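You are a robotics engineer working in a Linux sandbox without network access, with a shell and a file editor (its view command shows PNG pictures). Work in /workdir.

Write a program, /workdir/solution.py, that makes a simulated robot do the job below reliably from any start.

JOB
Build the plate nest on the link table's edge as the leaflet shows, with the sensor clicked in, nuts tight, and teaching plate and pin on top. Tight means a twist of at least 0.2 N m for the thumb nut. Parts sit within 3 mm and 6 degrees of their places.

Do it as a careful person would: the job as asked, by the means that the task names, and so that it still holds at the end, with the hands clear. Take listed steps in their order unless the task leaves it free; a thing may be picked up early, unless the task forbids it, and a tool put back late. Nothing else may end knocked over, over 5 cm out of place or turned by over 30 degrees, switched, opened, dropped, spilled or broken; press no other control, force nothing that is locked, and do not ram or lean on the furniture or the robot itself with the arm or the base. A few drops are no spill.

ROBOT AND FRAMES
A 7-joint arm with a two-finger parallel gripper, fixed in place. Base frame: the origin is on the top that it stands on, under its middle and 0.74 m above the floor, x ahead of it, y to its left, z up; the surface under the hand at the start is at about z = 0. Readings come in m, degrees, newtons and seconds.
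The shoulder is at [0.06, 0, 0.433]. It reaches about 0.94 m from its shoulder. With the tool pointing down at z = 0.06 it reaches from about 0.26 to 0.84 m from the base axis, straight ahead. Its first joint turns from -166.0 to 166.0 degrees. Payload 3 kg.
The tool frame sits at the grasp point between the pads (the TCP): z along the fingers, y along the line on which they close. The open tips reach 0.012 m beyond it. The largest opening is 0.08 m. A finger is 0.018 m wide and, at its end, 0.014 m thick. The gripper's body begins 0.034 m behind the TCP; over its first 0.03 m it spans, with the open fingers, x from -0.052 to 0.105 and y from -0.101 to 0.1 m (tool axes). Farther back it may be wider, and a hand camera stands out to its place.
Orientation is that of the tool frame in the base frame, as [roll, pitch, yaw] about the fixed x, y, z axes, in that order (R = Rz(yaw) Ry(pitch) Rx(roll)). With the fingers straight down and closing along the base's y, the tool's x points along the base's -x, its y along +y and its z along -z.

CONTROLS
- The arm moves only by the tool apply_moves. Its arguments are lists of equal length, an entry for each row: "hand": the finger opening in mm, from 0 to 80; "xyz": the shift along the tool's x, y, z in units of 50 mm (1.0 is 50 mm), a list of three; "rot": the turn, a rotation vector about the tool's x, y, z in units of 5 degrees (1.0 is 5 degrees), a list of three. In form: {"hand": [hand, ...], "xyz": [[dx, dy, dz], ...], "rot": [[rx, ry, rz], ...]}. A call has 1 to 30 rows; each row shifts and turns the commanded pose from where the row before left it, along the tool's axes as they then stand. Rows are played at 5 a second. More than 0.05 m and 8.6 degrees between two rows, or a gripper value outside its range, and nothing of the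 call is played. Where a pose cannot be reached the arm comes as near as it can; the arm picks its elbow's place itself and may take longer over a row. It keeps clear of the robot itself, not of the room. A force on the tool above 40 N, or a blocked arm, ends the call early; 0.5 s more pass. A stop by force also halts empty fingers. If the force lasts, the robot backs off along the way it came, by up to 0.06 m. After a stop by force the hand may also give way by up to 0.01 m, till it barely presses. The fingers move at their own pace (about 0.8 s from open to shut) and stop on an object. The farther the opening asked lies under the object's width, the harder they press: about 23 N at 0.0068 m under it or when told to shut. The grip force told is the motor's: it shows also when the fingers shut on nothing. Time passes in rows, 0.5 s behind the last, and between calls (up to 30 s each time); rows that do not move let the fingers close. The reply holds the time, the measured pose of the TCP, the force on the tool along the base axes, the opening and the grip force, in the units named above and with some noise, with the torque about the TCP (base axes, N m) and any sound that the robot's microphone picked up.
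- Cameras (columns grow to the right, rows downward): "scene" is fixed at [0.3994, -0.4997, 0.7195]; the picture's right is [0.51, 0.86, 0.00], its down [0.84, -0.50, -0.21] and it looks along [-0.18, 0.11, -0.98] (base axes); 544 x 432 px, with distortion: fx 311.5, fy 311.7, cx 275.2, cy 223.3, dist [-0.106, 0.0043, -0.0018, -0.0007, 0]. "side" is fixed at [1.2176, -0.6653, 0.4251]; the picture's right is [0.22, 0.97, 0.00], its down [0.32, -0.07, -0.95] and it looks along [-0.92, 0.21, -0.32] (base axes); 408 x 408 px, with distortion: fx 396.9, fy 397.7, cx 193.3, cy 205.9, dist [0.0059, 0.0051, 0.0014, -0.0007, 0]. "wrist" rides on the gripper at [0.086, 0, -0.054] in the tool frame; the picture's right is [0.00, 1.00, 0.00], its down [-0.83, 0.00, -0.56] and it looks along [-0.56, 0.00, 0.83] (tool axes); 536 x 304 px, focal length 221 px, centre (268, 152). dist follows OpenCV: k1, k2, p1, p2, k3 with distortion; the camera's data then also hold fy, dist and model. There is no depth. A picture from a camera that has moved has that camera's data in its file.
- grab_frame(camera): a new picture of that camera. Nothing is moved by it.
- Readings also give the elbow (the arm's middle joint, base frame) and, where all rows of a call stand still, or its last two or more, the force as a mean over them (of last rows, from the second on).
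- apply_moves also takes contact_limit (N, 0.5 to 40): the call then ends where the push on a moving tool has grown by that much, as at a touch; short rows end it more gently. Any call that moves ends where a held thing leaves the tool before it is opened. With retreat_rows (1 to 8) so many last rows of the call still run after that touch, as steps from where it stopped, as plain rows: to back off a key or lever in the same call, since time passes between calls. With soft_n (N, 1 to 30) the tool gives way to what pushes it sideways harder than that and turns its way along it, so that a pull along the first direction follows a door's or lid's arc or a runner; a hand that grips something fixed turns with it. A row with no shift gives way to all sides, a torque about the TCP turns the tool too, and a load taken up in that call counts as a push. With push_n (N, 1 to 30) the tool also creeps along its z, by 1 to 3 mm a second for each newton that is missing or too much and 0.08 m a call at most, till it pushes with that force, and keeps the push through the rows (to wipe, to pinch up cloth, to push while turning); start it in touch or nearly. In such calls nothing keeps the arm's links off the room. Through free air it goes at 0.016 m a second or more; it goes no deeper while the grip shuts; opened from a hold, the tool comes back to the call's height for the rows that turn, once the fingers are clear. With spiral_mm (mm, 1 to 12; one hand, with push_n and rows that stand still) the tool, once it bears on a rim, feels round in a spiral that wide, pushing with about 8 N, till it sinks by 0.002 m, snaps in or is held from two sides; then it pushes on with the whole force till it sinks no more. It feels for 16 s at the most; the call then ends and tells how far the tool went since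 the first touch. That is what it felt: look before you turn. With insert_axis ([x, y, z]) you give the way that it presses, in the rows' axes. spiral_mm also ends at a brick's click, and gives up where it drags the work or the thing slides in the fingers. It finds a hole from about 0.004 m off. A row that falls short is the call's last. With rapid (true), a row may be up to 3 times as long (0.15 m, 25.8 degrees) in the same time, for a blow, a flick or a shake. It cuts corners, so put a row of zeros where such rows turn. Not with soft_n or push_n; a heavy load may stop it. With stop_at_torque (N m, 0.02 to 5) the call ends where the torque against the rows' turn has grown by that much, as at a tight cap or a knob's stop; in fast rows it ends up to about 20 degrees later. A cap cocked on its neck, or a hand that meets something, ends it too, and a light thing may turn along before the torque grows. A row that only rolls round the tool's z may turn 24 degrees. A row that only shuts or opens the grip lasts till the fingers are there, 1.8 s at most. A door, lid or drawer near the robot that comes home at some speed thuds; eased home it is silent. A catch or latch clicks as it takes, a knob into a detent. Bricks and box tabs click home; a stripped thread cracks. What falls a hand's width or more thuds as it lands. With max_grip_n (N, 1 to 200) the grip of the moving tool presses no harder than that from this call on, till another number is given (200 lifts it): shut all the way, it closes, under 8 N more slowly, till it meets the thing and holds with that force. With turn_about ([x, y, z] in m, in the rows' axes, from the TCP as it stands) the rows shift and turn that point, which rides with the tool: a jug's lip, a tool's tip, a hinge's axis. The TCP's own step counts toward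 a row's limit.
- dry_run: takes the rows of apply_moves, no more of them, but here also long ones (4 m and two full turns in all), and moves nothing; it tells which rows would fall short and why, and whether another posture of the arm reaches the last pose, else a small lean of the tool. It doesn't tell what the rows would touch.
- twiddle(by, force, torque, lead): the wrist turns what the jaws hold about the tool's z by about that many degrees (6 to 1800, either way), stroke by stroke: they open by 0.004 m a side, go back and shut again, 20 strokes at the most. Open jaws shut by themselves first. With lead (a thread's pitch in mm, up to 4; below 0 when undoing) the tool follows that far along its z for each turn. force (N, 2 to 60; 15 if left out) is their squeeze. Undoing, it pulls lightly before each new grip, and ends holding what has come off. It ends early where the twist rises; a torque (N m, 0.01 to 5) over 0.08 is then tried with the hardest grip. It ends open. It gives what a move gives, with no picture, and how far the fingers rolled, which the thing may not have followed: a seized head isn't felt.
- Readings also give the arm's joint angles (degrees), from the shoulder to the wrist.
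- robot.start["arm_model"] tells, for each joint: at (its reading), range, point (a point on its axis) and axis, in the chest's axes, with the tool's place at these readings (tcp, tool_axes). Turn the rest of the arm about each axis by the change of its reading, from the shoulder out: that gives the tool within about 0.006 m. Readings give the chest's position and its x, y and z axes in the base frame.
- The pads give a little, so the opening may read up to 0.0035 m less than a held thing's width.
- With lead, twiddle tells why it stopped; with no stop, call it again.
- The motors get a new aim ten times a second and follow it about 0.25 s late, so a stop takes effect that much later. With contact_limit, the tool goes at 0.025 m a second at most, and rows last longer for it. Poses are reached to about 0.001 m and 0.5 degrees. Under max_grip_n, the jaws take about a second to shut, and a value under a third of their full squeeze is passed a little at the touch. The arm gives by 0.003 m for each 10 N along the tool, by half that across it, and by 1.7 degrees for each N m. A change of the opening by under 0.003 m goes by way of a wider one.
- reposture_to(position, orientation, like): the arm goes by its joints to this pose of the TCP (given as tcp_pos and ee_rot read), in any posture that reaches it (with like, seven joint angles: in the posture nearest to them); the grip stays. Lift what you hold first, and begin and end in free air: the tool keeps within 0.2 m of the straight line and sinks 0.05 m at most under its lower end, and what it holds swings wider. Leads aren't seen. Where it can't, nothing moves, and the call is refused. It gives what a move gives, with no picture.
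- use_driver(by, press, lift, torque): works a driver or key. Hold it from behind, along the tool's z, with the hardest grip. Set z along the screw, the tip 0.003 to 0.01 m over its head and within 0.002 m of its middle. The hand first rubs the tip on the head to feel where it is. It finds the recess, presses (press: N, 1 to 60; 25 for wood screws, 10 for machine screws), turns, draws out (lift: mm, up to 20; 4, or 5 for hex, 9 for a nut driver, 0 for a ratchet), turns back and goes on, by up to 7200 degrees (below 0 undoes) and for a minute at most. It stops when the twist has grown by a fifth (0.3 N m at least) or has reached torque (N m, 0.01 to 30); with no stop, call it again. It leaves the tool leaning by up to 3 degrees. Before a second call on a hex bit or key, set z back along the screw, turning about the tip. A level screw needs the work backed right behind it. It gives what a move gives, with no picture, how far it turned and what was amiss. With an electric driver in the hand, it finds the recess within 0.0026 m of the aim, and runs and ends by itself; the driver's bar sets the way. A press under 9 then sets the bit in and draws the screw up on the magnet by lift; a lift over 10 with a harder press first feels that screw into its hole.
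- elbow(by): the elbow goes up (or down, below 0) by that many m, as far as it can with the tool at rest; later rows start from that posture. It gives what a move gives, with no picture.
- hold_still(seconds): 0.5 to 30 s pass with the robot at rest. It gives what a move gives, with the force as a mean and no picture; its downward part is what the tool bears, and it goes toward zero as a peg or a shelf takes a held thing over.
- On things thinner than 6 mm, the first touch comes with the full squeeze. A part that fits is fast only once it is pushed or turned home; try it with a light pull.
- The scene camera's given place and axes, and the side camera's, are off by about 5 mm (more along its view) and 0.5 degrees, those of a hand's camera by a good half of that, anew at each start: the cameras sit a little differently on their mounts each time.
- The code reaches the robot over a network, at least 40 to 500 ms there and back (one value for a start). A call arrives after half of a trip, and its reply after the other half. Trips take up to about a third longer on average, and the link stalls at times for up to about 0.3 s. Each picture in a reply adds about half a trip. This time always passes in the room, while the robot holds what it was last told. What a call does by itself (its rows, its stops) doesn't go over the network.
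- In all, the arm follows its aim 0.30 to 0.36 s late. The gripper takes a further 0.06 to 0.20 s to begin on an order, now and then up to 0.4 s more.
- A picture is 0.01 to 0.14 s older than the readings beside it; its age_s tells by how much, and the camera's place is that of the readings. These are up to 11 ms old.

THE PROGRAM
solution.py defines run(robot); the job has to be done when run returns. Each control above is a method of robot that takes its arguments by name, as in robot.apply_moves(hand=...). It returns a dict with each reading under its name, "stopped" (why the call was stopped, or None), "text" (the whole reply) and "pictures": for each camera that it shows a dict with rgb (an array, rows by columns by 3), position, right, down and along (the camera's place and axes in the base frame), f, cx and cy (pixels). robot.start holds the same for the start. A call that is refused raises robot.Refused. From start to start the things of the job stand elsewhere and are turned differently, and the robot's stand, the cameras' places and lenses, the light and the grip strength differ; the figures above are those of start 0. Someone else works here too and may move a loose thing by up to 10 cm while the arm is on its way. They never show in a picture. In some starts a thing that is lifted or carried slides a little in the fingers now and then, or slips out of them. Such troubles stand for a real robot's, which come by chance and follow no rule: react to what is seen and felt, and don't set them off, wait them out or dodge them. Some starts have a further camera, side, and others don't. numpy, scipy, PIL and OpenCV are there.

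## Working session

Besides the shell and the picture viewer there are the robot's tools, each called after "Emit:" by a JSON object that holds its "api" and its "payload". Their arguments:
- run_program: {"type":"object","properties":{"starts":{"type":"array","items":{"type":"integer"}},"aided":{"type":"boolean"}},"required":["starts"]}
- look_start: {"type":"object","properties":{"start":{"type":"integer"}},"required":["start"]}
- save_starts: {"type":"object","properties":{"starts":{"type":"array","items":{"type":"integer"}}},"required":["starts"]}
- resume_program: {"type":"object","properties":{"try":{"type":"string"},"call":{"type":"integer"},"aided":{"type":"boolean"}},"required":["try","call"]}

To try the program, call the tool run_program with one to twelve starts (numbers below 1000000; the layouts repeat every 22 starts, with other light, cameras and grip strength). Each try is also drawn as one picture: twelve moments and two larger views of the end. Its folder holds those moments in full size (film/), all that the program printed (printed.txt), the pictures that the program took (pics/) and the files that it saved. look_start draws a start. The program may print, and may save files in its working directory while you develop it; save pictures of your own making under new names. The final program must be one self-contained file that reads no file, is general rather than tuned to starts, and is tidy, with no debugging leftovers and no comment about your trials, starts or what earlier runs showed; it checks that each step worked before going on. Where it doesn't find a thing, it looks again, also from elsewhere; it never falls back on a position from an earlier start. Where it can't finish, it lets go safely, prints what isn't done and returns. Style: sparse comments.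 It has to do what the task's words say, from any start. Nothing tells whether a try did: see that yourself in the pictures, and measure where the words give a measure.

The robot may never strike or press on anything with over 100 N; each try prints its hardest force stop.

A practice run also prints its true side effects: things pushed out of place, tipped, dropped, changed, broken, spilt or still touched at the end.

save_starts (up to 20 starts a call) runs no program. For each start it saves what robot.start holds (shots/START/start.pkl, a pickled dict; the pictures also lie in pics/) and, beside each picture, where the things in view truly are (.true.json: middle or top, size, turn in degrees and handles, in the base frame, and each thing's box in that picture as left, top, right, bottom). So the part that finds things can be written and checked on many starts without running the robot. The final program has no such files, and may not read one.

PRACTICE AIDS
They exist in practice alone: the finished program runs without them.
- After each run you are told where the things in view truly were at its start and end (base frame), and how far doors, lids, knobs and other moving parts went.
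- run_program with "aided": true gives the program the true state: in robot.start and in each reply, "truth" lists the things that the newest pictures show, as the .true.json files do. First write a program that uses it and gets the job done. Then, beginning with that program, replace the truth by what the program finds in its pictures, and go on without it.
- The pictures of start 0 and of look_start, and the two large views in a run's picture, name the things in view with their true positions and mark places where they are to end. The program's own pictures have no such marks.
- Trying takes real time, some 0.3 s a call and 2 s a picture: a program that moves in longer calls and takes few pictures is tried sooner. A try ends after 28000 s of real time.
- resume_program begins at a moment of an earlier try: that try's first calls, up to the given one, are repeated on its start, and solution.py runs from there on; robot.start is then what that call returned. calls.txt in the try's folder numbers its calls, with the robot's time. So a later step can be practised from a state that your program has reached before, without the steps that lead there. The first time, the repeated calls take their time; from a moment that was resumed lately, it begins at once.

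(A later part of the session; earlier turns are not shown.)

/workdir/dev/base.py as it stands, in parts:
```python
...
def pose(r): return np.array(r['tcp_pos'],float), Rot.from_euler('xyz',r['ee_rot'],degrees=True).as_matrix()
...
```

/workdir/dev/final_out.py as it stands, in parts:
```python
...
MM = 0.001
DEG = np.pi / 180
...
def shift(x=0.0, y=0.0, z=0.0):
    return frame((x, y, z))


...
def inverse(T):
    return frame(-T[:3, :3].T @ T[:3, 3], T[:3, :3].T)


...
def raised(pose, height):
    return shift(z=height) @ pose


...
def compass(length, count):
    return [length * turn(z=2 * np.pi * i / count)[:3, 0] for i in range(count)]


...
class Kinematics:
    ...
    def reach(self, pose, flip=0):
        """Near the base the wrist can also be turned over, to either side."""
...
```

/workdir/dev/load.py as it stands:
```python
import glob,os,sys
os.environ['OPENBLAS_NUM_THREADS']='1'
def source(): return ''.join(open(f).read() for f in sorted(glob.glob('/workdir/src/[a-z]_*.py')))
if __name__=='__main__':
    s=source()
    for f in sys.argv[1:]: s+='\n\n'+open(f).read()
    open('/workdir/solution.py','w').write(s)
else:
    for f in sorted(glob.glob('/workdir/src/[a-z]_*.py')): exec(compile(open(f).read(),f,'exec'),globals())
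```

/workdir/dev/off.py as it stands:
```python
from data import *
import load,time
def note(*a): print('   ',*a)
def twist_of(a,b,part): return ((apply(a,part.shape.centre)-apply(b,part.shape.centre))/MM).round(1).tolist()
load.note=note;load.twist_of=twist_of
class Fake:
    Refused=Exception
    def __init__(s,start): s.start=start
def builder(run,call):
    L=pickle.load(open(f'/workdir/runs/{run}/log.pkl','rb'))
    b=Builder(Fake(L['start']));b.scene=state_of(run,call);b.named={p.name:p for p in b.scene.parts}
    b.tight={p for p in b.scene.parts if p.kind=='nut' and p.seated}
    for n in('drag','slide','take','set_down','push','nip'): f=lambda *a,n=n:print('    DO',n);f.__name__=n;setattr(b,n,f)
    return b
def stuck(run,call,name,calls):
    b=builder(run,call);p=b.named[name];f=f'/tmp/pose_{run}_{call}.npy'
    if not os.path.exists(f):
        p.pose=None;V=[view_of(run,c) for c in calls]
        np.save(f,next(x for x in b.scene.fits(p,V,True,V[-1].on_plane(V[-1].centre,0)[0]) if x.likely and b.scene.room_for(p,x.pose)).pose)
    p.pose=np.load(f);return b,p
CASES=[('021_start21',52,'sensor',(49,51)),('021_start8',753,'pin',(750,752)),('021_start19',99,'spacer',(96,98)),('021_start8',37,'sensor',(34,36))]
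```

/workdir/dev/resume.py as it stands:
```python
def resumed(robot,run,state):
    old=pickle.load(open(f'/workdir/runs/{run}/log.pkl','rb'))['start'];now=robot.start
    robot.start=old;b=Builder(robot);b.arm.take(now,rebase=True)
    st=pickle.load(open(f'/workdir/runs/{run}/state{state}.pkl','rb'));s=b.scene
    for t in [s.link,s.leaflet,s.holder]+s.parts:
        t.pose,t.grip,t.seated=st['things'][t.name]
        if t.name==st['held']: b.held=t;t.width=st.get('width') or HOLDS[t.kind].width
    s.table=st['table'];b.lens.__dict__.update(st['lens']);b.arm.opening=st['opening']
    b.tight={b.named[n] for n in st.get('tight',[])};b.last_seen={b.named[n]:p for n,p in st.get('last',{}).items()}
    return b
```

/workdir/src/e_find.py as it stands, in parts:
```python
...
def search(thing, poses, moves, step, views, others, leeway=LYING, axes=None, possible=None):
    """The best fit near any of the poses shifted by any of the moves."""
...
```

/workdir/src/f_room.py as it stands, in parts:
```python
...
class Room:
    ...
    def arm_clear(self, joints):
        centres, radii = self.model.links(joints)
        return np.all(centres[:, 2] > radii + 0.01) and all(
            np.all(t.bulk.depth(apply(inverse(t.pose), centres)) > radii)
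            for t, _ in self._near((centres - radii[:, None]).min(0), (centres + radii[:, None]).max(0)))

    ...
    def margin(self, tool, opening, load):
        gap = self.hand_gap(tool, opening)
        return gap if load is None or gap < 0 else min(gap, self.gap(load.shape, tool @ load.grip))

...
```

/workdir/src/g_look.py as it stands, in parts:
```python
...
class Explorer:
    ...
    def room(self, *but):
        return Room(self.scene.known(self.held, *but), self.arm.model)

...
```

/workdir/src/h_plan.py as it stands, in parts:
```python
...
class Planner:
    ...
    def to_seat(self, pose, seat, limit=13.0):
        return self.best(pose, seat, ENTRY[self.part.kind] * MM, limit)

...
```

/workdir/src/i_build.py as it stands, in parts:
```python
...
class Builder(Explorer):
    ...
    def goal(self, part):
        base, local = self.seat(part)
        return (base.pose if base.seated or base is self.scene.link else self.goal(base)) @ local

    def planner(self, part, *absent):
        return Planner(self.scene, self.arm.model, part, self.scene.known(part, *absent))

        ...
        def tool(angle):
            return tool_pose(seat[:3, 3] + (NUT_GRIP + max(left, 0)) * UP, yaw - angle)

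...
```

Emit:
{"api": "run_program", "payload": {"starts": [169,170,171,172,173,174,175,177,178,179,183,187]}}

```text
start 169: the program ran to its end; ended at 775 s after 355 calls; force stops 0; side effects: none; picture: runs/040_start169/film.png
truly, at the start (base frame, m): height spacer middle [0.723, -0.038, 0.009], turned 34.0 degrees; nest deck middle [0.748, -0.268, 0.005], turned -67.0 degrees; corner guide middle [0.587, -0.049, 0.022], turned -136.0 degrees; corner guide middle [0.483, 0.016, 0.022], turned 162.0 degrees; corner guide middle [0.643, -0.137, 0.022], turned 174.0 degrees; corner guide middle [0.283, 0.116, 0.022], turned 76.0 degrees; teaching plate middle [0.397, -0.049, 0.015], turned -126.0 degrees; teaching pin middle [0.41, -0.24, 0.025], turned 4.0 degrees; plate sensor middle [0.504, 0.212, 0.018], turned 162.0 degrees; thumb nut middle [0.357, -0.159, 0.009], turned 33.0 degrees; thumb nut middle [0.311, 0.279, 0.009], turned 22.0 degrees; parts holder middle [0.41, 0.127, 0.01], turned 135.0 degrees
truly, at the end (base frame, m): height spacer middle [0.566, -0.141, 0.061], turned -45.0 degrees; nest deck middle [0.566, -0.142, 0.075], turned 135.0 degrees; corner guide middle [0.551, -0.069, 0.089], turned 45.0 degrees; corner guide middle [0.581, -0.214, 0.089], turned -135.0 degrees; corner guide middle [0.494, -0.127, 0.089], turned 135.0 degrees; corner guide middle [0.638, -0.157, 0.09], turned -45.0 degrees; teaching plate middle [0.565, -0.142, 0.116], turned -45.0 degrees; teaching pin middle [0.565, -0.142, 0.136], turned 156.0 degrees; plate sensor middle [0.566, -0.141, 0.063], turned 147.0 degrees; thumb nut middle [0.587, -0.163, 0.088], turned 160.0 degrees; thumb nut middle [0.544, -0.12, 0.088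], turned -24.0 degrees; leaflet middle [0.384, -0.422, 0.133], turned 136.0 degrees; parts holder middle [0.41, 0.127, 0.01], turned 135.0 degrees
Trying again: the red guide has left the fingers.
The plate nest is built.
cpu 51 real 894 calls 355

start 170: the program ran to its end; ended at 669 s after 303 calls; force stops 0; side effects: none; picture: runs/040_start170/film.png
truly, at the start (base frame, m): height spacer middle [0.432, -0.506, 0.009], turned 72.0 degrees; nest deck middle [0.298, -0.711, 0.005], turned 0.0 degrees; corner guide middle [0.424, -0.381, 0.022], turned -178.0 degrees; corner guide middle [0.466, -0.183, 0.022], turned -139.0 degrees; corner guide middle [0.505, -0.126, 0.022], turned -138.0 degrees; corner guide middle [0.492, -0.287, 0.022], turned 139.0 degrees; teaching plate middle [0.254, -0.135, 0.015], turned 93.0 degrees; teaching pin middle [0.38, -0.294, 0.025], turned -116.0 degrees; plate sensor middle [0.244, -0.231, 0.018], turned -155.0 degrees; thumb nut middle [0.35, -0.488, 0.009], turned -10.0 degrees; thumb nut middle [0.49, -0.01, 0.009], turned -75.0 degrees; leaflet middle [0.061, -0.444, 0.133], turned 86.0 degrees; parts holder middle [0.38, -0.15, 0.01], turned 90.0 degrees
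truly, at the end (base frame, m): height spacer middle [0.3, -0.45, 0.061], turned -90.0 degrees; nest deck middle [0.3, -0.45, 0.075], turned -90.0 degrees; corner guide middle [0.259, -0.388, 0.089], turned 90.0 degrees; corner guide middle [0.259, -0.511, 0.09], turned -180.0 degrees; corner guide middle [0.34, -0.388, 0.089], turned 0.0 degrees; corner guide middle [0.34, -0.511, 0.09], turned -90.0 degrees; teaching plate middle [0.299, -0.449, 0.116], turned 90.0 degrees; teaching pin middle [0.299, -0.449, 0.136], turned -160.0 degrees; plate sensor middle [0.3, -0.45, 0.063], turned 160.0 degrees; thumb nut middle [0.3, -0.48, 0.088], turned 43.0 degrees; thumb nut middle [0.3, -0.42, 0.088], turned -88.0 degrees; leaflet middle [0.061, -0.444, 0.133], turned 86.0 degrees; parts holder middle [0.38, -0.15, 0.01], turned 90.0 degrees
The plate nest is built.
cpu 37 real 773 calls 303

start 171: the program ran to its end; ended at 788 s after 321 calls; force stops 0; side effects: none; picture: runs/040_start171/film.png
truly, at the start (base frame, m): height spacer middle [0.54, -0.309, 0.009], turned 163.0 degrees; nest deck middle [0.64, -0.448, 0.005], turned -94.0 degrees; corner guide middle [0.339, -0.24, 0.022], turned -175.0 degrees; corner guide middle [0.355, -0.005, 0.022], turned 5.0 degrees; corner guide middle [0.296, 0.289, 0.022], turned -165.0 degrees; corner guide middle [0.207, 0.253, 0.022], turned 100.0 degrees; teaching plate middle [0.203, -0.052, 0.015], turned -151.0 degrees; teaching pin middle [0.27, 0.245, 0.025], turned -24.0 degrees; plate sensor middle [0.414, 0.112, 0.018], turned -106.0 degrees; thumb nut middle [0.265, -0.213, 0.009], turned 52.0 degrees; thumb nut middle [0.666, -0.16, 0.009], turned -84.0 degrees; leaflet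 middle [0.233, -0.41, 0.133], turned 143.0 degrees
truly, at the end (base frame, m): height spacer middle [0.424, -0.141, 0.061], turned 135.0 degrees; nest deck middle [0.424, -0.141, 0.075], turned 135.0 degrees; corner guide middle [0.352, -0.126, 0.089], turned 135.0 degrees; corner guide middle [0.439, -0.213, 0.089], turned -135.0 degrees; corner guide middle [0.497, -0.156, 0.09], turned -45.0 degrees; corner guide middle [0.41, -0.069, 0.089], turned 45.0 degrees; teaching plate middle [0.423, -0.141, 0.116], turned -45.0 degrees; teaching pin middle [0.423, -0.141, 0.136], turned -53.0 degrees; plate sensor middle [0.424, -0.141, 0.063], turned -121.0 degrees; thumb nut middle [0.445, -0.163, 0.088], turned 83.0 degrees; thumb nut middle [0.403, -0.12, 0.088], turned -37.0 degrees; leaflet middle [0.233, -0.41, 0.133], turned 143.0 degrees; parts holder middle [0.269, 0.127, 0.01], turned 135.0 degrees
Trying again: the first nut is not between the fingers.
The plate nest is built.
cpu 51 real 879 calls 321

start 172: the program ran to its end; ended at 850 s after 407 calls; force stops 0; side effects: none; picture: runs/040_start172/film.png
truly, at the start (base frame, m): height spacer middle [0.758, -0.245, 0.009], turned -175.0 degrees; nest deck middle [0.725, -0.483, 0.005], turned 80.0 degrees; corner guide middle [0.645, -0.113, 0.022], turned -122.0 degrees; corner guide middle [0.466, 0.185, 0.022], turned -141.0 degrees; corner guide middle [0.635, -0.026, 0.022], turned -21.0 degrees; corner guide middle [0.308, 0.222, 0.022], turned 48.0 degrees; teaching plate middle [0.265, -0.12, 0.015], turned 55.0 degrees; teaching pin middle [0.517, 0.035, 0.025], turned 119.0 degrees; plate sensor middle [0.322, 0.035, 0.018], turned 141.0 degrees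; thumb nut middle [0.379, -0.133, 0.009], turned 30.0 degrees; thumb nut middle [0.549, -0.07, 0.009], turned 46.0 degrees; parts holder middle [0.375, 0.092, 0.01], turned 135.0 degrees
truly, at the end (base frame, m): height spacer middle [0.53, -0.177, 0.061], turned 134.0 degrees; nest deck middle [0.53, -0.177, 0.075], turned -45.0 degrees; corner guide middle [0.515, -0.105, 0.089], turned 45.0 degrees; corner guide middle [0.544, -0.249, 0.089], turned -135.0 degrees; corner guide middle [0.458, -0.162, 0.089], turned 135.0 degrees; corner guide middle [0.602, -0.192, 0.089], turned -45.0 degrees; teaching plate middle [0.529, -0.177, 0.116], turned 135.0 degrees; teaching pin middle [0.529, -0.177, 0.136], turned -105.0 degrees; plate sensor middle [0.53, -0.177, 0.063], turned 51.0 degrees; thumb nut middle [0.509, -0.156, 0.088], turned 59.0 degrees; thumb nut middle [0.552, -0.198, 0.088], turned -25.0 degrees; leaflet middle [0.335, -0.459, 0.133], turned 137.0 degrees; parts holder middle [0.375, 0.092, 0.01], turned 135.0 degrees
Trying again: the deck is not where it was.
Trying again: the held thing left the tool.
Trying again: the held thing left the tool.
Trying again: the held thing left the tool.
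Trying again: the pin has left the fingers.
The plate nest is built.
cpu 62 real 944 calls 407

start 173: the program ran to its end; ended at 656 s after 309 calls; force stops 0; side effects: none; picture: runs/040_start173/film.png
truly, at the start (base frame, m): height spacer middle [0.502, -0.606, 0.009], turned 55.0 degrees; nest deck middle [0.253, -0.627, 0.005], turned 27.0 degrees; corner guide middle [0.339, -0.212, 0.022], turned 170.0 degrees; corner guide middle [0.226, -0.21, 0.022], turned -107.0 degrees; corner guide middle [0.421, -0.591, 0.022], turned 156.0 degrees; corner guide middle [0.46, -0.339, 0.022], turned -75.0 degrees; teaching plate middle [0.266, -0.105, 0.015], turned 88.0 degrees; teaching pin middle [0.475, -0.27, 0.025], turned 19.0 degrees; plate sensor middle [0.328, -0.263, 0.018], turned 93.0 degrees; thumb nut middle [0.465, -0.494, 0.009], turned -45.0 degrees; thumb nut middle [0.53, -0.186, 0.009], turned 178.0 degrees; leaflet middle [0.013, -0.457, 0.133], turned 94.0 degrees; parts holder middle [0.43, -0.1, 0.01], turned 90.0 degrees
truly, at the end (base frame, m): height spacer middle [0.35, -0.399, 0.061], turned -90.0 degrees; nest deck middle [0.35, -0.4, 0.075], turned -90.0 degrees; corner guide middle [0.39, -0.461, 0.089], turned -90.0 degrees; corner guide middle [0.309, -0.461, 0.089], turned 180.0 degrees; corner guide middle [0.391, -0.338, 0.089], turned 0.0 degrees; corner guide middle [0.309, -0.338, 0.089], turned 90.0 degrees; teaching plate middle [0.349, -0.4, 0.116], turned 90.0 degrees; teaching pin middle [0.349, -0.4, 0.136], turned 21.0 degrees; plate sensor middle [0.35, -0.4, 0.063], turned 124.0 degrees; thumb nut middle [0.35, -0.37, 0.088], turned -60.0 degrees; thumb nut middle [0.35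, -0.43, 0.088], turned 124.0 degrees; leaflet middle [0.013, -0.457, 0.133], turned 94.0 degrees; parts holder middle [0.43, -0.1, 0.01], turned 90.0 degrees
The plate nest is built.
cpu 30 real 794 calls 309

start 174: the program ran to its end; ended at 783 s after 356 calls; force stops 0; side effects: none; picture: runs/040_start174/film.png
truly, at the start (base frame, m): height spacer middle [0.306, 0.08, 0.009], turned 66.0 degrees; nest deck middle [0.173, 0.24, 0.005], turned -38.0 degrees; corner guide middle [0.766, 0.393, 0.022], turned 99.0 degrees; corner guide middle [0.687, 0.33, 0.022], turned 166.0 degrees; corner guide middle [0.357, 0.459, 0.022], turned -13.0 degrees; corner guide middle [0.632, 0.296, 0.022], turned -91.0 degrees; teaching plate middle [0.51, 0.584, 0.015], turned -137.0 degrees; teaching pin middle [0.43, 0.127, 0.025], turned 165.0 degrees; plate sensor middle [0.493, 0.324, 0.018], turned -96.0 degrees; thumb nut middle [0.574, 0.284, 0.009], turned -7.0 degrees; thumb nut middle [0.396, 0.197, 0.009], turned 152.0 degrees; leaflet middle [0.171, 0.564, 0.133], turned 42.0 degrees
truly, at the end (base frame, m): height spacer middle [0.389, 0.319, 0.061], turned 45.0 degrees; nest deck middle [0.389, 0.318, 0.075], turned 45.0 degrees; corner guide middle [0.461, 0.332, 0.089], turned -45.0 degrees; corner guide middle [0.317, 0.303, 0.09], turned 135.0 degrees; corner guide middle [0.404, 0.39, 0.09], turned 45.0 degrees; corner guide middle [0.374, 0.246, 0.089], turned -135.0 degrees; teaching plate middle [0.388, 0.318, 0.116], turned -135.0 degrees; teaching pin middle [0.388, 0.317, 0.136], turned 165.0 degrees; plate sensor middle [0.389, 0.318, 0.063], turned -155.0 degrees; thumb nut middle [0.41, 0.339, 0.088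], turned 44.0 degrees; thumb nut middle [0.368, 0.297, 0.088], turned -81.0 degrees; leaflet middle [0.171, 0.564, 0.133], turned 42.0 degrees; parts holder middle [0.658, 0.474, 0.01], turned 45.0 degrees
Trying again: the pin does not go in.
The plate nest is built.
cpu 33 real 934 calls 356

start 175: the program ran to its end; ended at 662 s after 317 calls; force stops 0; side effects: none; picture: runs/040_start175/film.png
truly, at the start (base frame, m): height spacer middle [0.658, 0.442, 0.009], turned -67.0 degrees; nest deck middle [0.811, 0.239, 0.005], turned -163.0 degrees; corner guide middle [0.56, 0.351, 0.022], turned 163.0 degrees; corner guide middle [0.24, 0.289, 0.022], turned 100.0 degrees; corner guide middle [0.534, 0.443, 0.022], turned -154.0 degrees; corner guide middle [0.311, 0.509, 0.022], turned -40.0 degrees; teaching plate middle [0.43, 0.458, 0.015], turned -72.0 degrees; teaching pin middle [0.088, 0.394, 0.025], turned -169.0 degrees; plate sensor middle [0.215, 0.485, 0.018], turned -113.0 degrees; thumb nut middle [0.304, 0.289, 0.009], turned -71.0 degrees; thumb nut middle [0.054, 0.343, 0.009], turned 23.0 degrees; parts holder middle [0.25, 0.38, 0.01], turned 180.0 degrees
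truly, at the end (base frame, m): height spacer middle [0.551, 0.3, 0.061], turned 180.0 degrees; nest deck middle [0.55, 0.3, 0.075], turned 180.0 degrees; corner guide middle [0.489, 0.259, 0.089], turned 180.0 degrees; corner guide middle [0.612, 0.259, 0.089], turned -90.0 degrees; corner guide middle [0.489, 0.341, 0.089], turned 90.0 degrees; corner guide middle [0.612, 0.34, 0.089], turned 0.0 degrees; teaching plate middle [0.55, 0.299, 0.116], turned 180.0 degrees; teaching pin middle [0.549, 0.299, 0.136], turned 89.0 degrees; plate sensor middle [0.55, 0.3, 0.063], turned 97.0 degrees; thumb nut middle [0.58, 0.3, 0.088], turned -73.0 degrees; thumb nut middle [0.52, 0.3, 0.088], turned -155.0 degrees; leaflet middle [0.575, -0.021, 0.133], turned 179.0 degrees; parts holder middle [0.25, 0.38, 0.01], turned 180.0 degrees
The plate nest is built.
cpu 25 real 820 calls 317

start 177: the program ran to its end; ended at 694 s after 321 calls; force stops 0; side effects: none; picture: runs/040_start177/film.png
truly, at the start (base frame, m): height spacer middle [0.282, 0.271, 0.009], turned -174.0 degrees; nest deck middle [-0.033, 0.312, 0.005], turned 68.0 degrees; corner guide middle [0.397, 0.655, 0.022], turned 12.0 degrees; corner guide middle [0.39, 0.328, 0.022], turned -81.0 degrees; corner guide middle [0.584, 0.481, 0.022], turned 112.0 degrees; corner guide middle [0.313, 0.368, 0.022], turned -81.0 degrees; teaching plate middle [0.301, 0.602, 0.015], turned 131.0 degrees; teaching pin middle [0.376, 0.372, 0.025], turned -12.0 degrees; plate sensor middle [0.607, 0.647, 0.018], turned -118.0 degrees; thumb nut middle [0.438, 0.356, 0.009], turned 9.0 degrees; thumb nut middle [0.662, 0.521, 0.009], turned -5.0 degrees
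truly, at the end (base frame, m): height spacer middle [0.248, 0.389, 0.061], turned -135.0 degrees; nest deck middle [0.247, 0.389, 0.075], turned -135.0 degrees; corner guide middle [0.232, 0.317, 0.089], turned -135.0 degrees; corner guide middle [0.175, 0.374, 0.089], turned 135.0 degrees; corner guide middle [0.319, 0.404, 0.089], turned -45.0 degrees; corner guide middle [0.262, 0.461, 0.089], turned 45.0 degrees; teaching plate middle [0.247, 0.389, 0.116], turned 45.0 degrees; teaching pin middle [0.247, 0.389, 0.136], turned -118.0 degrees; plate sensor middle [0.248, 0.389, 0.063], turned 62.0 degrees; thumb nut middle [0.226, 0.368, 0.088], turned 75.0 degrees; thumb nut middle [0.269, 0.41, 0.088], turned -26.0 degrees; leaflet middle [-0.001, 0.626, 0.133], turned 43.0 degrees; parts holder middle [0.516, 0.544, 0.01], turned 45.0 degrees
The plate nest is built.
cpu 33 real 812 calls 321

start 178: the program ran to its end; ended at 635 s after 306 calls; force stops 0; side effects: none; picture: runs/040_start178/film.png
truly, at the start (base frame, m): height spacer middle [0.838, -0.138, 0.009], turned -143.0 degrees; nest deck middle [0.768, -0.329, 0.005], turned 157.0 degrees; corner guide middle [0.729, 0.067, 0.022], turned 158.0 degrees; corner guide middle [0.477, -0.181, 0.022], turned 99.0 degrees; corner guide middle [0.653, 0.059, 0.022], turned 11.0 degrees; corner guide middle [0.422, 0.312, 0.022], turned -15.0 degrees; teaching plate middle [0.382, 0.036, 0.015], turned 149.0 degrees; teaching pin middle [0.759, -0.096, 0.025], turned 168.0 degrees; plate sensor middle [0.263, 0.291, 0.018], turned 162.0 degrees; thumb nut middle [0.73, -0.048, 0.009], turned 21.0 degrees; thumb nut middle [0.661, -0.063, 0.009], turned 109.0 degrees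; leaflet middle [0.432, -0.374, 0.133], turned 142.0 degrees
truly, at the end (base frame, m): height spacer middle [0.601, -0.106, 0.061], turned 135.0 degrees; nest deck middle [0.601, -0.107, 0.075], turned 135.0 degrees; corner guide middle [0.586, -0.035, 0.089], turned 45.0 degrees; corner guide middle [0.616, -0.179, 0.089], turned -135.0 degrees; corner guide middle [0.529, -0.092, 0.089], turned 135.0 degrees; corner guide middle [0.673, -0.121, 0.089], turned -45.0 degrees; teaching plate middle [0.6, -0.106, 0.116], turned 135.0 degrees; teaching pin middle [0.6, -0.106, 0.136], turned 153.0 degrees; plate sensor middle [0.601, -0.106, 0.063], turned 87.0 degrees; thumb nut middle [0.58, -0.085, 0.088], turned -85.0 degrees; thumb nut middle [0.622, -0.127, 0.088], turned -175.0 degrees; leaflet middle [0.432, -0.374, 0.133], turned 142.0 degrees; parts holder middle [0.445, 0.163, 0.01], turned 135.0 degrees
The plate nest is built.
cpu 29 real 754 calls 306

start 179: the program ran to its end; ended at 646 s after 312 calls; force stops 0; side effects: none; picture: runs/040_start179/film.png
truly, at the start (base frame, m): height spacer middle [0.401, 0.275, 0.009], turned -47.0 degrees; nest deck middle [0.289, 0.089, 0.005], turned -157.0 degrees; corner guide middle [0.374, 0.463, 0.022], turned -50.0 degrees; corner guide middle [0.444, 0.505, 0.022], turned -13.0 degrees; corner guide middle [0.263, 0.758, 0.022], turned -93.0 degrees; corner guide middle [0.502, 0.722, 0.022], turned 167.0 degrees; teaching plate middle [0.171, 0.63, 0.015], turned 30.0 degrees; teaching pin middle [0.483, 0.651, 0.025], turned 73.0 degrees; plate sensor middle [0.318, 0.594, 0.018], turned 77.0 degrees; thumb nut middle [0.428, 0.588, 0.009], turned 100.0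 degrees; thumb nut middle [0.436, 0.378, 0.009], turned 10.0 degrees
truly, at the end (base frame, m): height spacer middle [0.3, 0.451, 0.061], turned -90.0 degrees; nest deck middle [0.3, 0.45, 0.075], turned -90.0 degrees; corner guide middle [0.259, 0.512, 0.089], turned 90.0 degrees; corner guide middle [0.26, 0.388, 0.089], turned -179.0 degrees; corner guide middle [0.341, 0.512, 0.089], turned 0.0 degrees; corner guide middle [0.341, 0.389, 0.089], turned -90.0 degrees; teaching plate middle [0.301, 0.45, 0.116], turned 90.0 degrees; teaching pin middle [0.301, 0.45, 0.136], turned 74.0 degrees; plate sensor middle [0.3, 0.45, 0.063], turned 92.0 degrees; thumb nut middle [0.3, 0.48, 0.088], turned 90.0 degrees; thumb nut middle [0.3, 0.42, 0.088], turned -45.0 degrees; leaflet middle [-0.038, 0.485, 0.133], turned 94.0 degrees; parts holder middle [0.38, 0.75, 0.01], turned 90.0 degrees
The plate nest is built.
cpu 23 real 781 calls 312

start 183: the program ran to its end; ended at 675 s after 318 calls; force stops 0; side effects: none; picture: runs/040_start183/film.png
truly, at the start (base frame, m): height spacer middle [0.792, -0.064, 0.009], turned 174.0 degrees; nest deck middle [0.63, -0.293, 0.005], turned 137.0 degrees; corner guide middle [0.636, 0.156, 0.022], turned -76.0 degrees; corner guide middle [0.458, 0.315, 0.022], turned 4.0 degrees; corner guide middle [0.469, 0.052, 0.022], turned -60.0 degrees; corner guide middle [0.248, 0.109, 0.022], turned 8.0 degrees; teaching plate middle [0.301, -0.035, 0.015], turned 141.0 degrees; teaching pin middle [0.592, -0.036, 0.025], turned 12.0 degrees; plate sensor middle [0.672, -0.006, 0.018], turned -139.0 degrees; thumb nut middle [0.543, 0.201, 0.009], turned -126.0 degrees; thumb nut middle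 [0.491, 0.252, 0.009], turned -129.0 degrees; parts holder middle [0.41, 0.198, 0.01], turned 135.0 degrees; leaflet middle [0.423, -0.354, 0.133], turned 134.0 degrees
truly, at the end (base frame, m): height spacer middle [0.566, -0.071, 0.061], turned 135.0 degrees; nest deck middle [0.565, -0.071, 0.075], turned 135.0 degrees; corner guide middle [0.638, -0.085, 0.09], turned -45.0 degrees; corner guide middle [0.581, -0.143, 0.09], turned -135.0 degrees; corner guide middle [0.493, -0.056, 0.089], turned 136.0 degrees; corner guide middle [0.55, 0.002, 0.089], turned 45.0 degrees; teaching plate middle [0.565, -0.07, 0.116], turned 135.0 degrees; teaching pin middle [0.565, -0.07, 0.136], turned -44.0 degrees; plate sensor middle [0.566, -0.071, 0.063], turned -154.0 degrees; thumb nut middle [0.544, -0.049, 0.088], turned -122.0 degrees; thumb nut middle [0.587, -0.092, 0.088], turned 152.0 degrees; leaflet middle [0.423, -0.354, 0.133], turned 134.0 degrees; parts holder middle [0.41, 0.198, 0.01], turned 135.0 degrees
Trying again: the spacer could not be got at.
The plate nest is built.
cpu 40 real 797 calls 318

start 187: the program ran to its end; ended at 610 s after 321 calls; force stops 0; side effects: none; picture: runs/040_start187/film.png
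truly, at the start (base frame, m): height spacer middle [0.508, -0.684, 0.009], turned 88.0 degrees; nest deck middle [0.357, -0.667, 0.005], turned -133.0 degrees; corner guide middle [0.491, -0.371, 0.022], turned -21.0 degrees; corner guide middle [0.522, -0.18, 0.022], turned -14.0 degrees; corner guide middle [0.405, -0.361, 0.022], turned -84.0 degrees; corner guide middle [0.319, -0.228, 0.022], turned -117.0 degrees; teaching plate middle [0.387, 0.104, 0.015], turned -176.0 degrees; teaching pin middle [0.225, -0.031, 0.025], turned 169.0 degrees; plate sensor middle [0.258, -0.072, 0.018], turned 172.0 degrees; thumb nut middle [0.163, -0.202, 0.009], turned -100.0 degrees; thumb nut middle [0.548, -0.489, 0.009], turned -148.0 degrees; leaflet middle [0.096, -0.475, 0.133], turned 79.0 degrees
truly, at the end (base frame, m): height spacer middle [0.35, -0.4, 0.061], turned 90.0 degrees; nest deck middle [0.35, -0.401, 0.075], turned 90.0 degrees; corner guide middle [0.491, -0.371, 0.022], turned -21.0 degrees; corner guide middle [0.522, -0.18, 0.022], turned -14.0 degrees; corner guide middle [0.5, -0.281, 0.022], turned 0.0 degrees; corner guide middle [0.319, -0.228, 0.022], turned -117.0 degrees; teaching plate middle [0.387, 0.104, 0.015], turned -176.0 degrees; teaching pin middle [0.225, -0.031, 0.025], turned 169.0 degrees; plate sensor middle [0.35, -0.4, 0.063], turned -149.0 degrees; thumb nut middle [0.163, -0.202, 0.009], turned -100.0 degrees; thumb nut middle [0.35, -0.43, 0.088], turned -111.0 degrees; leaflet middle [0.096, -0.475, 0.133], turned 79.0 degrees; parts holder middle [0.43, -0.1, 0.01], turned 90.0 degrees
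Trying again: the held thing left the tool.
Trying again: there is no free way for the arm.
Trying again: the second nut could not be got at.
Trying again: the arm fell short.
Trying again: the arm fell short.
Trying again: the arm fell short.
Trying again: the arm fell short.
Trying again: the arm fell short.
Trying again: the arm fell short.
Trying again: the arm fell short.
Trying again: the arm fell short.
Trying again: the arm fell short.
Trying again: the arm fell short.
Trying again: the arm fell short.
Trying again: the arm fell short.
Trying again: the arm fell short.
Trying again: the arm fell short.
Trying again: the arm fell short.
Trying again: the arm fell short.
Trying again: the arm fell short.
Trying again: the arm fell short.
Trying again: the arm fell short.
Trying again: the arm fell short.
Trying again: the arm fell short.
Trying again: the arm fell short.
Trying again: the arm fell short.
Trying again: the arm fell short.
Trying again: the arm fell short.
Trying again: the arm fell short.
Trying again: the arm fell short.
Trying again: the arm fell short.
Stopping: the second nut could not be fitted.
Not done: second nut, red guide, first black guide, second black guide, third black guide, plate, pin
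cpu 40 real 571 calls 321
```

```bash
cd /workdir && python3 dev/final.py write >/dev/null; grep -n "second nut" -A1 runs/040_start187/notes.txt | cut -c1-170 | head -40
```

```text
14:[15] second nut e0.30 c0.93 px183 at [ 164.4 -201.5    0. ] up1.00
15-[15] first black guide e0.52 c0.99 px1061 at [ 405.  -361.4    0. ] up1.00
--
90:[163] PLAN second nut 4.0 ((0, 3, 0), 0.0)
91-[163] TROUBLE there is no free way for the arm
92:[163] PLAN second nut 6.6 ((0, 0, 0), 0.0)
93:[167] hover second nut e0.50 c0.96 px196 at [ 163.1 -202.     0. ] up1.00 1 [-1.3 -0.5 -0. ]
94:[168] TROUBLE the second nut could not be got at
95-[173] TROUBLE the arm fell short
```

```bash
cd /workdir && cat > dev/joints.py <<'E'
import pickle,sys,re,numpy as np
L=pickle.load(open(f'runs/{sys.argv[1]}/log.pkl','rb'));lo,hi=map(int,sys.argv[2].split('-'))
for i in range(lo,hi+1):
    n,kw,r,t=L['log'][i-1]
    if n=='grab_frame': continue
    if isinstance(r,str): print(i,n,r[:200]);continue
    m=re.search('out of reach.*',r['text'])
    print(i,n[:6],len(kw.get('hand',[])),np.round(np.array(r['tcp_pos'])*1000).astype(int),np.round(r['ee_rot']).astype(int),np.round(r['joint angles']).astype(int),'like',np.round(kw['like']).astype(int) if 'like' in kw else '',(r['stopped'] or '')[:60],m[0][48:170] if m else '')
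E
python3 dev/joints.py 040_start187 162-180; echo; python3 dev/joints.py 027_start121 79-90;echo; python3 dev/joints.py 030_start143 78-87; grep -h "PLAN.*nut" runs/027_start121/notes.txt runs/030_start143/notes.txt
```

```text
162 apply_ 3 [ 349 -429  144] [180   0 -97] [ -44   27  -11  132   13   22 -148] like   
164 apply_ 1 [ 349 -428  149] [180   0 -96] [ -44   26  -11  133   13   22 -149] like   
165 repost 0 [ 264 -201  150] [-180    0   75] [-18   7 -15 172  39   2  33] like [-22   6 -12 172  37   2  34]  
166 apply_ 4 [ 215 -201   79] [-180    0   75] [-81  35  38 167  53 -26   5] like   
168 apply_ 4 [ 164 -202   27] [-180    0   75] [-61  45  -2 169  -2 -33  45] like   row 3 (row 3: joint 6 at its end (1 is at the shoulder); short by 0.011 m and 0.0 degrees)
169 apply_ 2 [ 164 -201   51] [-180    0   75] [-61  38  -2 172  -2 -30  44] like   
170 apply_ 2 [ 165 -201   74] [-180    0   75] [-44  33 -22 174 -27 -28  66] like   
171 apply_ 2 [ 165 -201   75] [-180    0   75] [-44  33 -23 174 -27 -27  66] like   row 1 (row 1: the arm would meet the robot's body; short by 0.012 m and 0.0 degrees)
172 apply_ 2 [ 165 -201   75] [-180    0   75] [-44  33 -23 174 -27 -27  66] like   row 1 (row 1: the arm would meet the robot's body; short by 0.013 m and 0.0 degrees)
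173 apply_ 5 [ 165 -201   75] [-180    0   75] [-44  33 -23 174 -27 -27  66] like   row 1 (row 1: the arm would meet the robot's body; short by 0.04 m and 0.0 degrees)
174 apply_ 2 [ 165 -201   75] [-180    0   75] [-44  33 -23 174 -27 -27  66] like   row 1 (row 1: the arm would meet the robot's body; short by 0.013 m and 0.0 degrees)
175 apply_ 2 [ 165 -201   75] [-180    0   75] [-44  33 -23 174 -27 -27  66] like   row 1 (row 1: the arm would meet the robot's body; short by 0.012 m and 0.0 degrees)
176 apply_ 2 [ 165 -201   75] [-180    0   75] [-44  33 -23 174 -27 -27  66] like   row 1 (row 1: the arm would meet the robot's body; short by 0.013 m and 0.0 degrees)
177 apply_ 2 [ 165 -201   75] [-180    0   75] [-44  33 -23 174 -27 -27  66] like   row 1 (row 1: the arm would meet the robot's body; short by 0.013 m and 0.0 degrees)
178 apply_ 5 [ 165 -201   75] [-180    0   75] [-44  33 -23 174 -27 -27  66] like   row 1 (row 1: the arm would meet the robot's body; short by 0.041 m and 0.0 degrees)
179 apply_ 2 [ 165 -201   75] [-180    0   75] [-44  33 -23 174 -27 -27  66] like   row 1 (row 1: the arm would meet the robot's body; short by 0.012 m and 0.0 degrees)
180 apply_ 2 [ 165 -201   75] [-180    0   75] [-44  33 -23 174 -27 -27  66] like   row 1 (row 1: the arm would meet the robot's body; short by 0.013 m and 0.0 degrees)

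80 apply_ 4 [ 347 -400  288] [180   0  90] [-49   3  -5 138   0  39  35] like   
81 repost 0 [ 313 -200  290] [-180    0   75] [-33 -26  -6 169  -5  37  70] like [-32 -26  -7 169  -5  37  70]  
82 apply_ 8 [ 166 -198   77] [180   0  75] [-136  -64  126  168  120   57  -20] like   
84 apply_ 3 [ 163 -199   14] [180   0  75] [-144  -73  138  160  131   58  -23] like   
86 apply_ 2 [ 163 -199   15] [180   0  75] [-144  -73  138  160  131   58  -23] like   
87 apply_ 5 [ 163 -198   67] [180   0  75] [-138  -66  129  166  123   58  -20] like   
88 apply_ 2 [ 201 -197  120] [180   0  75] [-127  -57  114  170  108   53  -10] like   
89 repost 0 [ 359 -224  220] [166   1 104] [-115  -23   87  160   76   32  -20] like [-116  -26   87  159   79   35  -21]  
90 repost 0 [ 420 -276  286] [160   8 124] [-92  -7  55 150  52  29 -28] like [-96  -8  58 150  52  30 -28]  

78 apply_ 4 [ 350 -399  141] [180   0  90] [-51  24  -2 137   4  18  33] like   
80 apply_ 1 [ 348 -399  150] [180   0  90] [-51  23  -2 138   4  19  33] like   
81 repost 0 [ 315 -291  147] [176  -2  83] [-37  14  -7 156  34  10  20] like [-37  14  -7 156  33  10  21]  
82 repost 0 [ 215 -199  150] [180   0  75] [-17   6 -16 174  66   2   6] like [-22   6 -12 174  63   1   8]  
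83 apply_ 4 [ 165 -198   81] [180   0  75] [-17  29 -22 160 124  13 -56] like   
85 apply_ 6 [ 311 -198  291] [180   0  75] [  83   55 -112  164   59   62   25] like   
86 repost 0 [ 279 -286  290] [180   0  75] [-52 -18  -1 162   0  36  52] like [-53 -18   0 162   0  36  53]  
87 apply_ 8 [ 229 -220   80] [180   0  75] [-55  27   3 169   5 -16  48] like   
[79] PLAN first nut 3.9 ((0, 3, 0), 0.0)
[155] PLAN second nut 0.4 ((0, 0, 0), 0.0)
[79] PLAN first nut 4.0 ((0, 3, 0), 0.0)
[84] PLAN first nut 3.2 ((0, 3, 0), 0.0)
[154] PLAN second nut 0.4 ((0, 0, 0), 0.0)
```

```bash
cd /workdir && cat > dev/x_187.py <<'E'
def run(robot):
    b=resumed(robot,'040_start187',163);arm=b.arm
    for k,way in enumerate([np.zeros(3)]+compass(.05,8)+compass(.1,8)):
        r=inverse(arm.aim)@shift(*way)@raised(arm.aim,.045)
        x=robot.dry_run(hand=[40],xyz=[(r[:3,3]/.05).tolist()],rot=[[0,0,0]])
        print(way.round(2),list(x) if k==0 else '',x['text'][:400 if k<3 else 110].replace('\n',' | '))
E
python3 dev/load.py dev/resume.py dev/x_187.py dev/rec.py; cat > dev/t58.py <<'E'
from off import *
run='040_start187'
b=builder(run,163);p=b.named['second nut'];pl=b.planner(p);print(p.pose[:3,3])
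g=pl.to_seat(p.pose,b.goal(p)).grasp;print(g.like,g.tool[:3,0])
for h in (0,.065,.12,.2):
    for f in (0,1,-1):
        t=raised(g.tool,h);q=pl.model.reach(t,f);print(h,f,q is not None and ((q/DEG).round(),pl.room.arm_clear(q)),round(pl.room.margin(t,40,None)/MM))
E
python3 dev/t58.py
```

```text
[ 0.16442275 -0.20149006  0.00000005]
[-0.48030715  0.7543033  -0.25108902  2.61417405  2.45226845  0.27060165 -1.30290236] [ 0.25881905  0.96592583 -0.00000001]
0 0 False 6
0 1 (array([-28.,  43., -14., 150., 141.,  16., -75.]), True) 6
0 -1 (array([ -97.,   43.,   14.,  150., -140.,   15., -200.]), False) 6
0.065 0 False 7
0.065 1 (array([-28.,  28., -14., 158., 130.,   8., -65.]), True) 7
0.065 -1 False 7
0.12 0 False 9
0.12 1 (array([-26.,  12., -13., 169., 102.,   3., -35.]), True) 9
0.12 -1 False 9
0.2 0 False 15
0.2 1 False 15
0.2 -1 False 15
```

Emit:
{"api": "resume_program", "payload": {"try": "040_start187", "call": 172}}

```text
start 187: the program ran to its end; ended at 418 s after 17 calls; force stops 0; side effects: none; picture: runs/041_start187/film.png
truly, at the start (base frame, m): height spacer middle [0.508, -0.684, 0.009], turned 88.0 degrees; nest deck middle [0.357, -0.667, 0.005], turned -133.0 degrees; corner guide middle [0.491, -0.371, 0.022], turned -21.0 degrees; corner guide middle [0.522, -0.18, 0.022], turned -14.0 degrees; corner guide middle [0.405, -0.361, 0.022], turned -84.0 degrees; corner guide middle [0.319, -0.228, 0.022], turned -117.0 degrees; teaching plate middle [0.387, 0.104, 0.015], turned -176.0 degrees; teaching pin middle [0.225, -0.031, 0.025], turned 169.0 degrees; plate sensor middle [0.258, -0.072, 0.018], turned 172.0 degrees; thumb nut middle [0.163, -0.202, 0.009], turned -100.0 degrees; thumb nut middle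 [0.548, -0.489, 0.009], turned -148.0 degrees; leaflet middle [0.096, -0.475, 0.133], turned 79.0 degrees
truly, at the end (base frame, m): height spacer middle [0.35, -0.4, 0.061], turned 90.0 degrees; nest deck middle [0.35, -0.401, 0.075], turned 90.0 degrees; corner guide middle [0.491, -0.371, 0.022], turned -21.0 degrees; corner guide middle [0.522, -0.18, 0.022], turned -14.0 degrees; corner guide middle [0.5, -0.281, 0.022], turned 0.0 degrees; corner guide middle [0.319, -0.228, 0.022], turned -117.0 degrees; teaching plate middle [0.387, 0.104, 0.015], turned -176.0 degrees; teaching pin middle [0.225, -0.031, 0.025], turned 169.0 degrees; plate sensor middle [0.35, -0.4, 0.063], turned -149.0 degrees; thumb nut middle [0.163, -0.202, 0.009], turned -100.0 degrees; thumb nut middle [0.35, -0.43, 0.088], turned -111.0 degrees; leaflet middle [0.096, -0.475, 0.133], turned 79.0 degrees; parts holder middle [0.43, -0.1, 0.01], turned 90.0 degrees
[0. 0. 0.] ['stopped', 'text', 'would fall short', 'pictures'] would fall short: row 1 (row 1: the arm would meet the robot's body; short by 0.046 m and 0.0 degrees; another posture of the arm reaches the last pose)
[0.05 0.   0.  ]  would fall short: row 1 (row 1: the arm would meet the robot's body; short by 0.068 m and 0.0 degrees; another posture of the arm reaches the last pose)
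[0.04 0.04 0.  ]  would fall short: row 1 (row 1: the arm would meet the robot's body; short by 0.068 m and 0.0 degrees; another posture of the arm reaches the last pose)
[0.   0.05 0.  ]  would fall short: row 1 (row 1: the arm would meet the robot's body; short by 0.068 m and 0.0 degrees; another
[-0.04  0.04  0.  ]  would fall short: row 1 (row 1: the arm would meet the robot's body; short by 0.068 m and 0.0 degrees; another
[-0.05  0.    0.  ]  would fall short: row 1 (row 1: the arm would meet the robot's body; short by 0.068 m and 0.0 degrees; another
[-0.04 -0.04  0.  ]  would fall short: row 1 (row 1: the arm would meet the robot's body; short by 0.068 m and 0.0 degrees; another
[-0.   -0.05  0.  ]  every row is in reach
[ 0.04 -0.04  0.  ]  every row is in reach
[0.1 0.  0. ]  every row is in reach
[0.07 0.07 0.  ]  would fall short: row 1 (row 1: the arm would meet the robot's body; short by 0.11 m and 0.0 degrees; another 
[0.  0.1 0. ]  would fall short: row 1 (row 1: the arm would meet the robot's body; short by 0.11 m and 0.0 degrees; no clear
[-0.07  0.07  0.  ]  would fall short: row 1 (row 1: the arm would meet the robot's body; short by 0.11 m and 0.0 degrees; no clear
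[-0.1  0.   0. ]  would fall short: row 1 (row 1: the arm would meet the robot's body; short by 0.11 m and 0.0 degrees; another 
[-0.07 -0.07  0.  ]  every row is in reach
[-0.  -0.1  0. ]  every row is in reach
[ 0.07 -0.07  0.  ]  every row is in reach
cpu 1 real 293 calls 17
```

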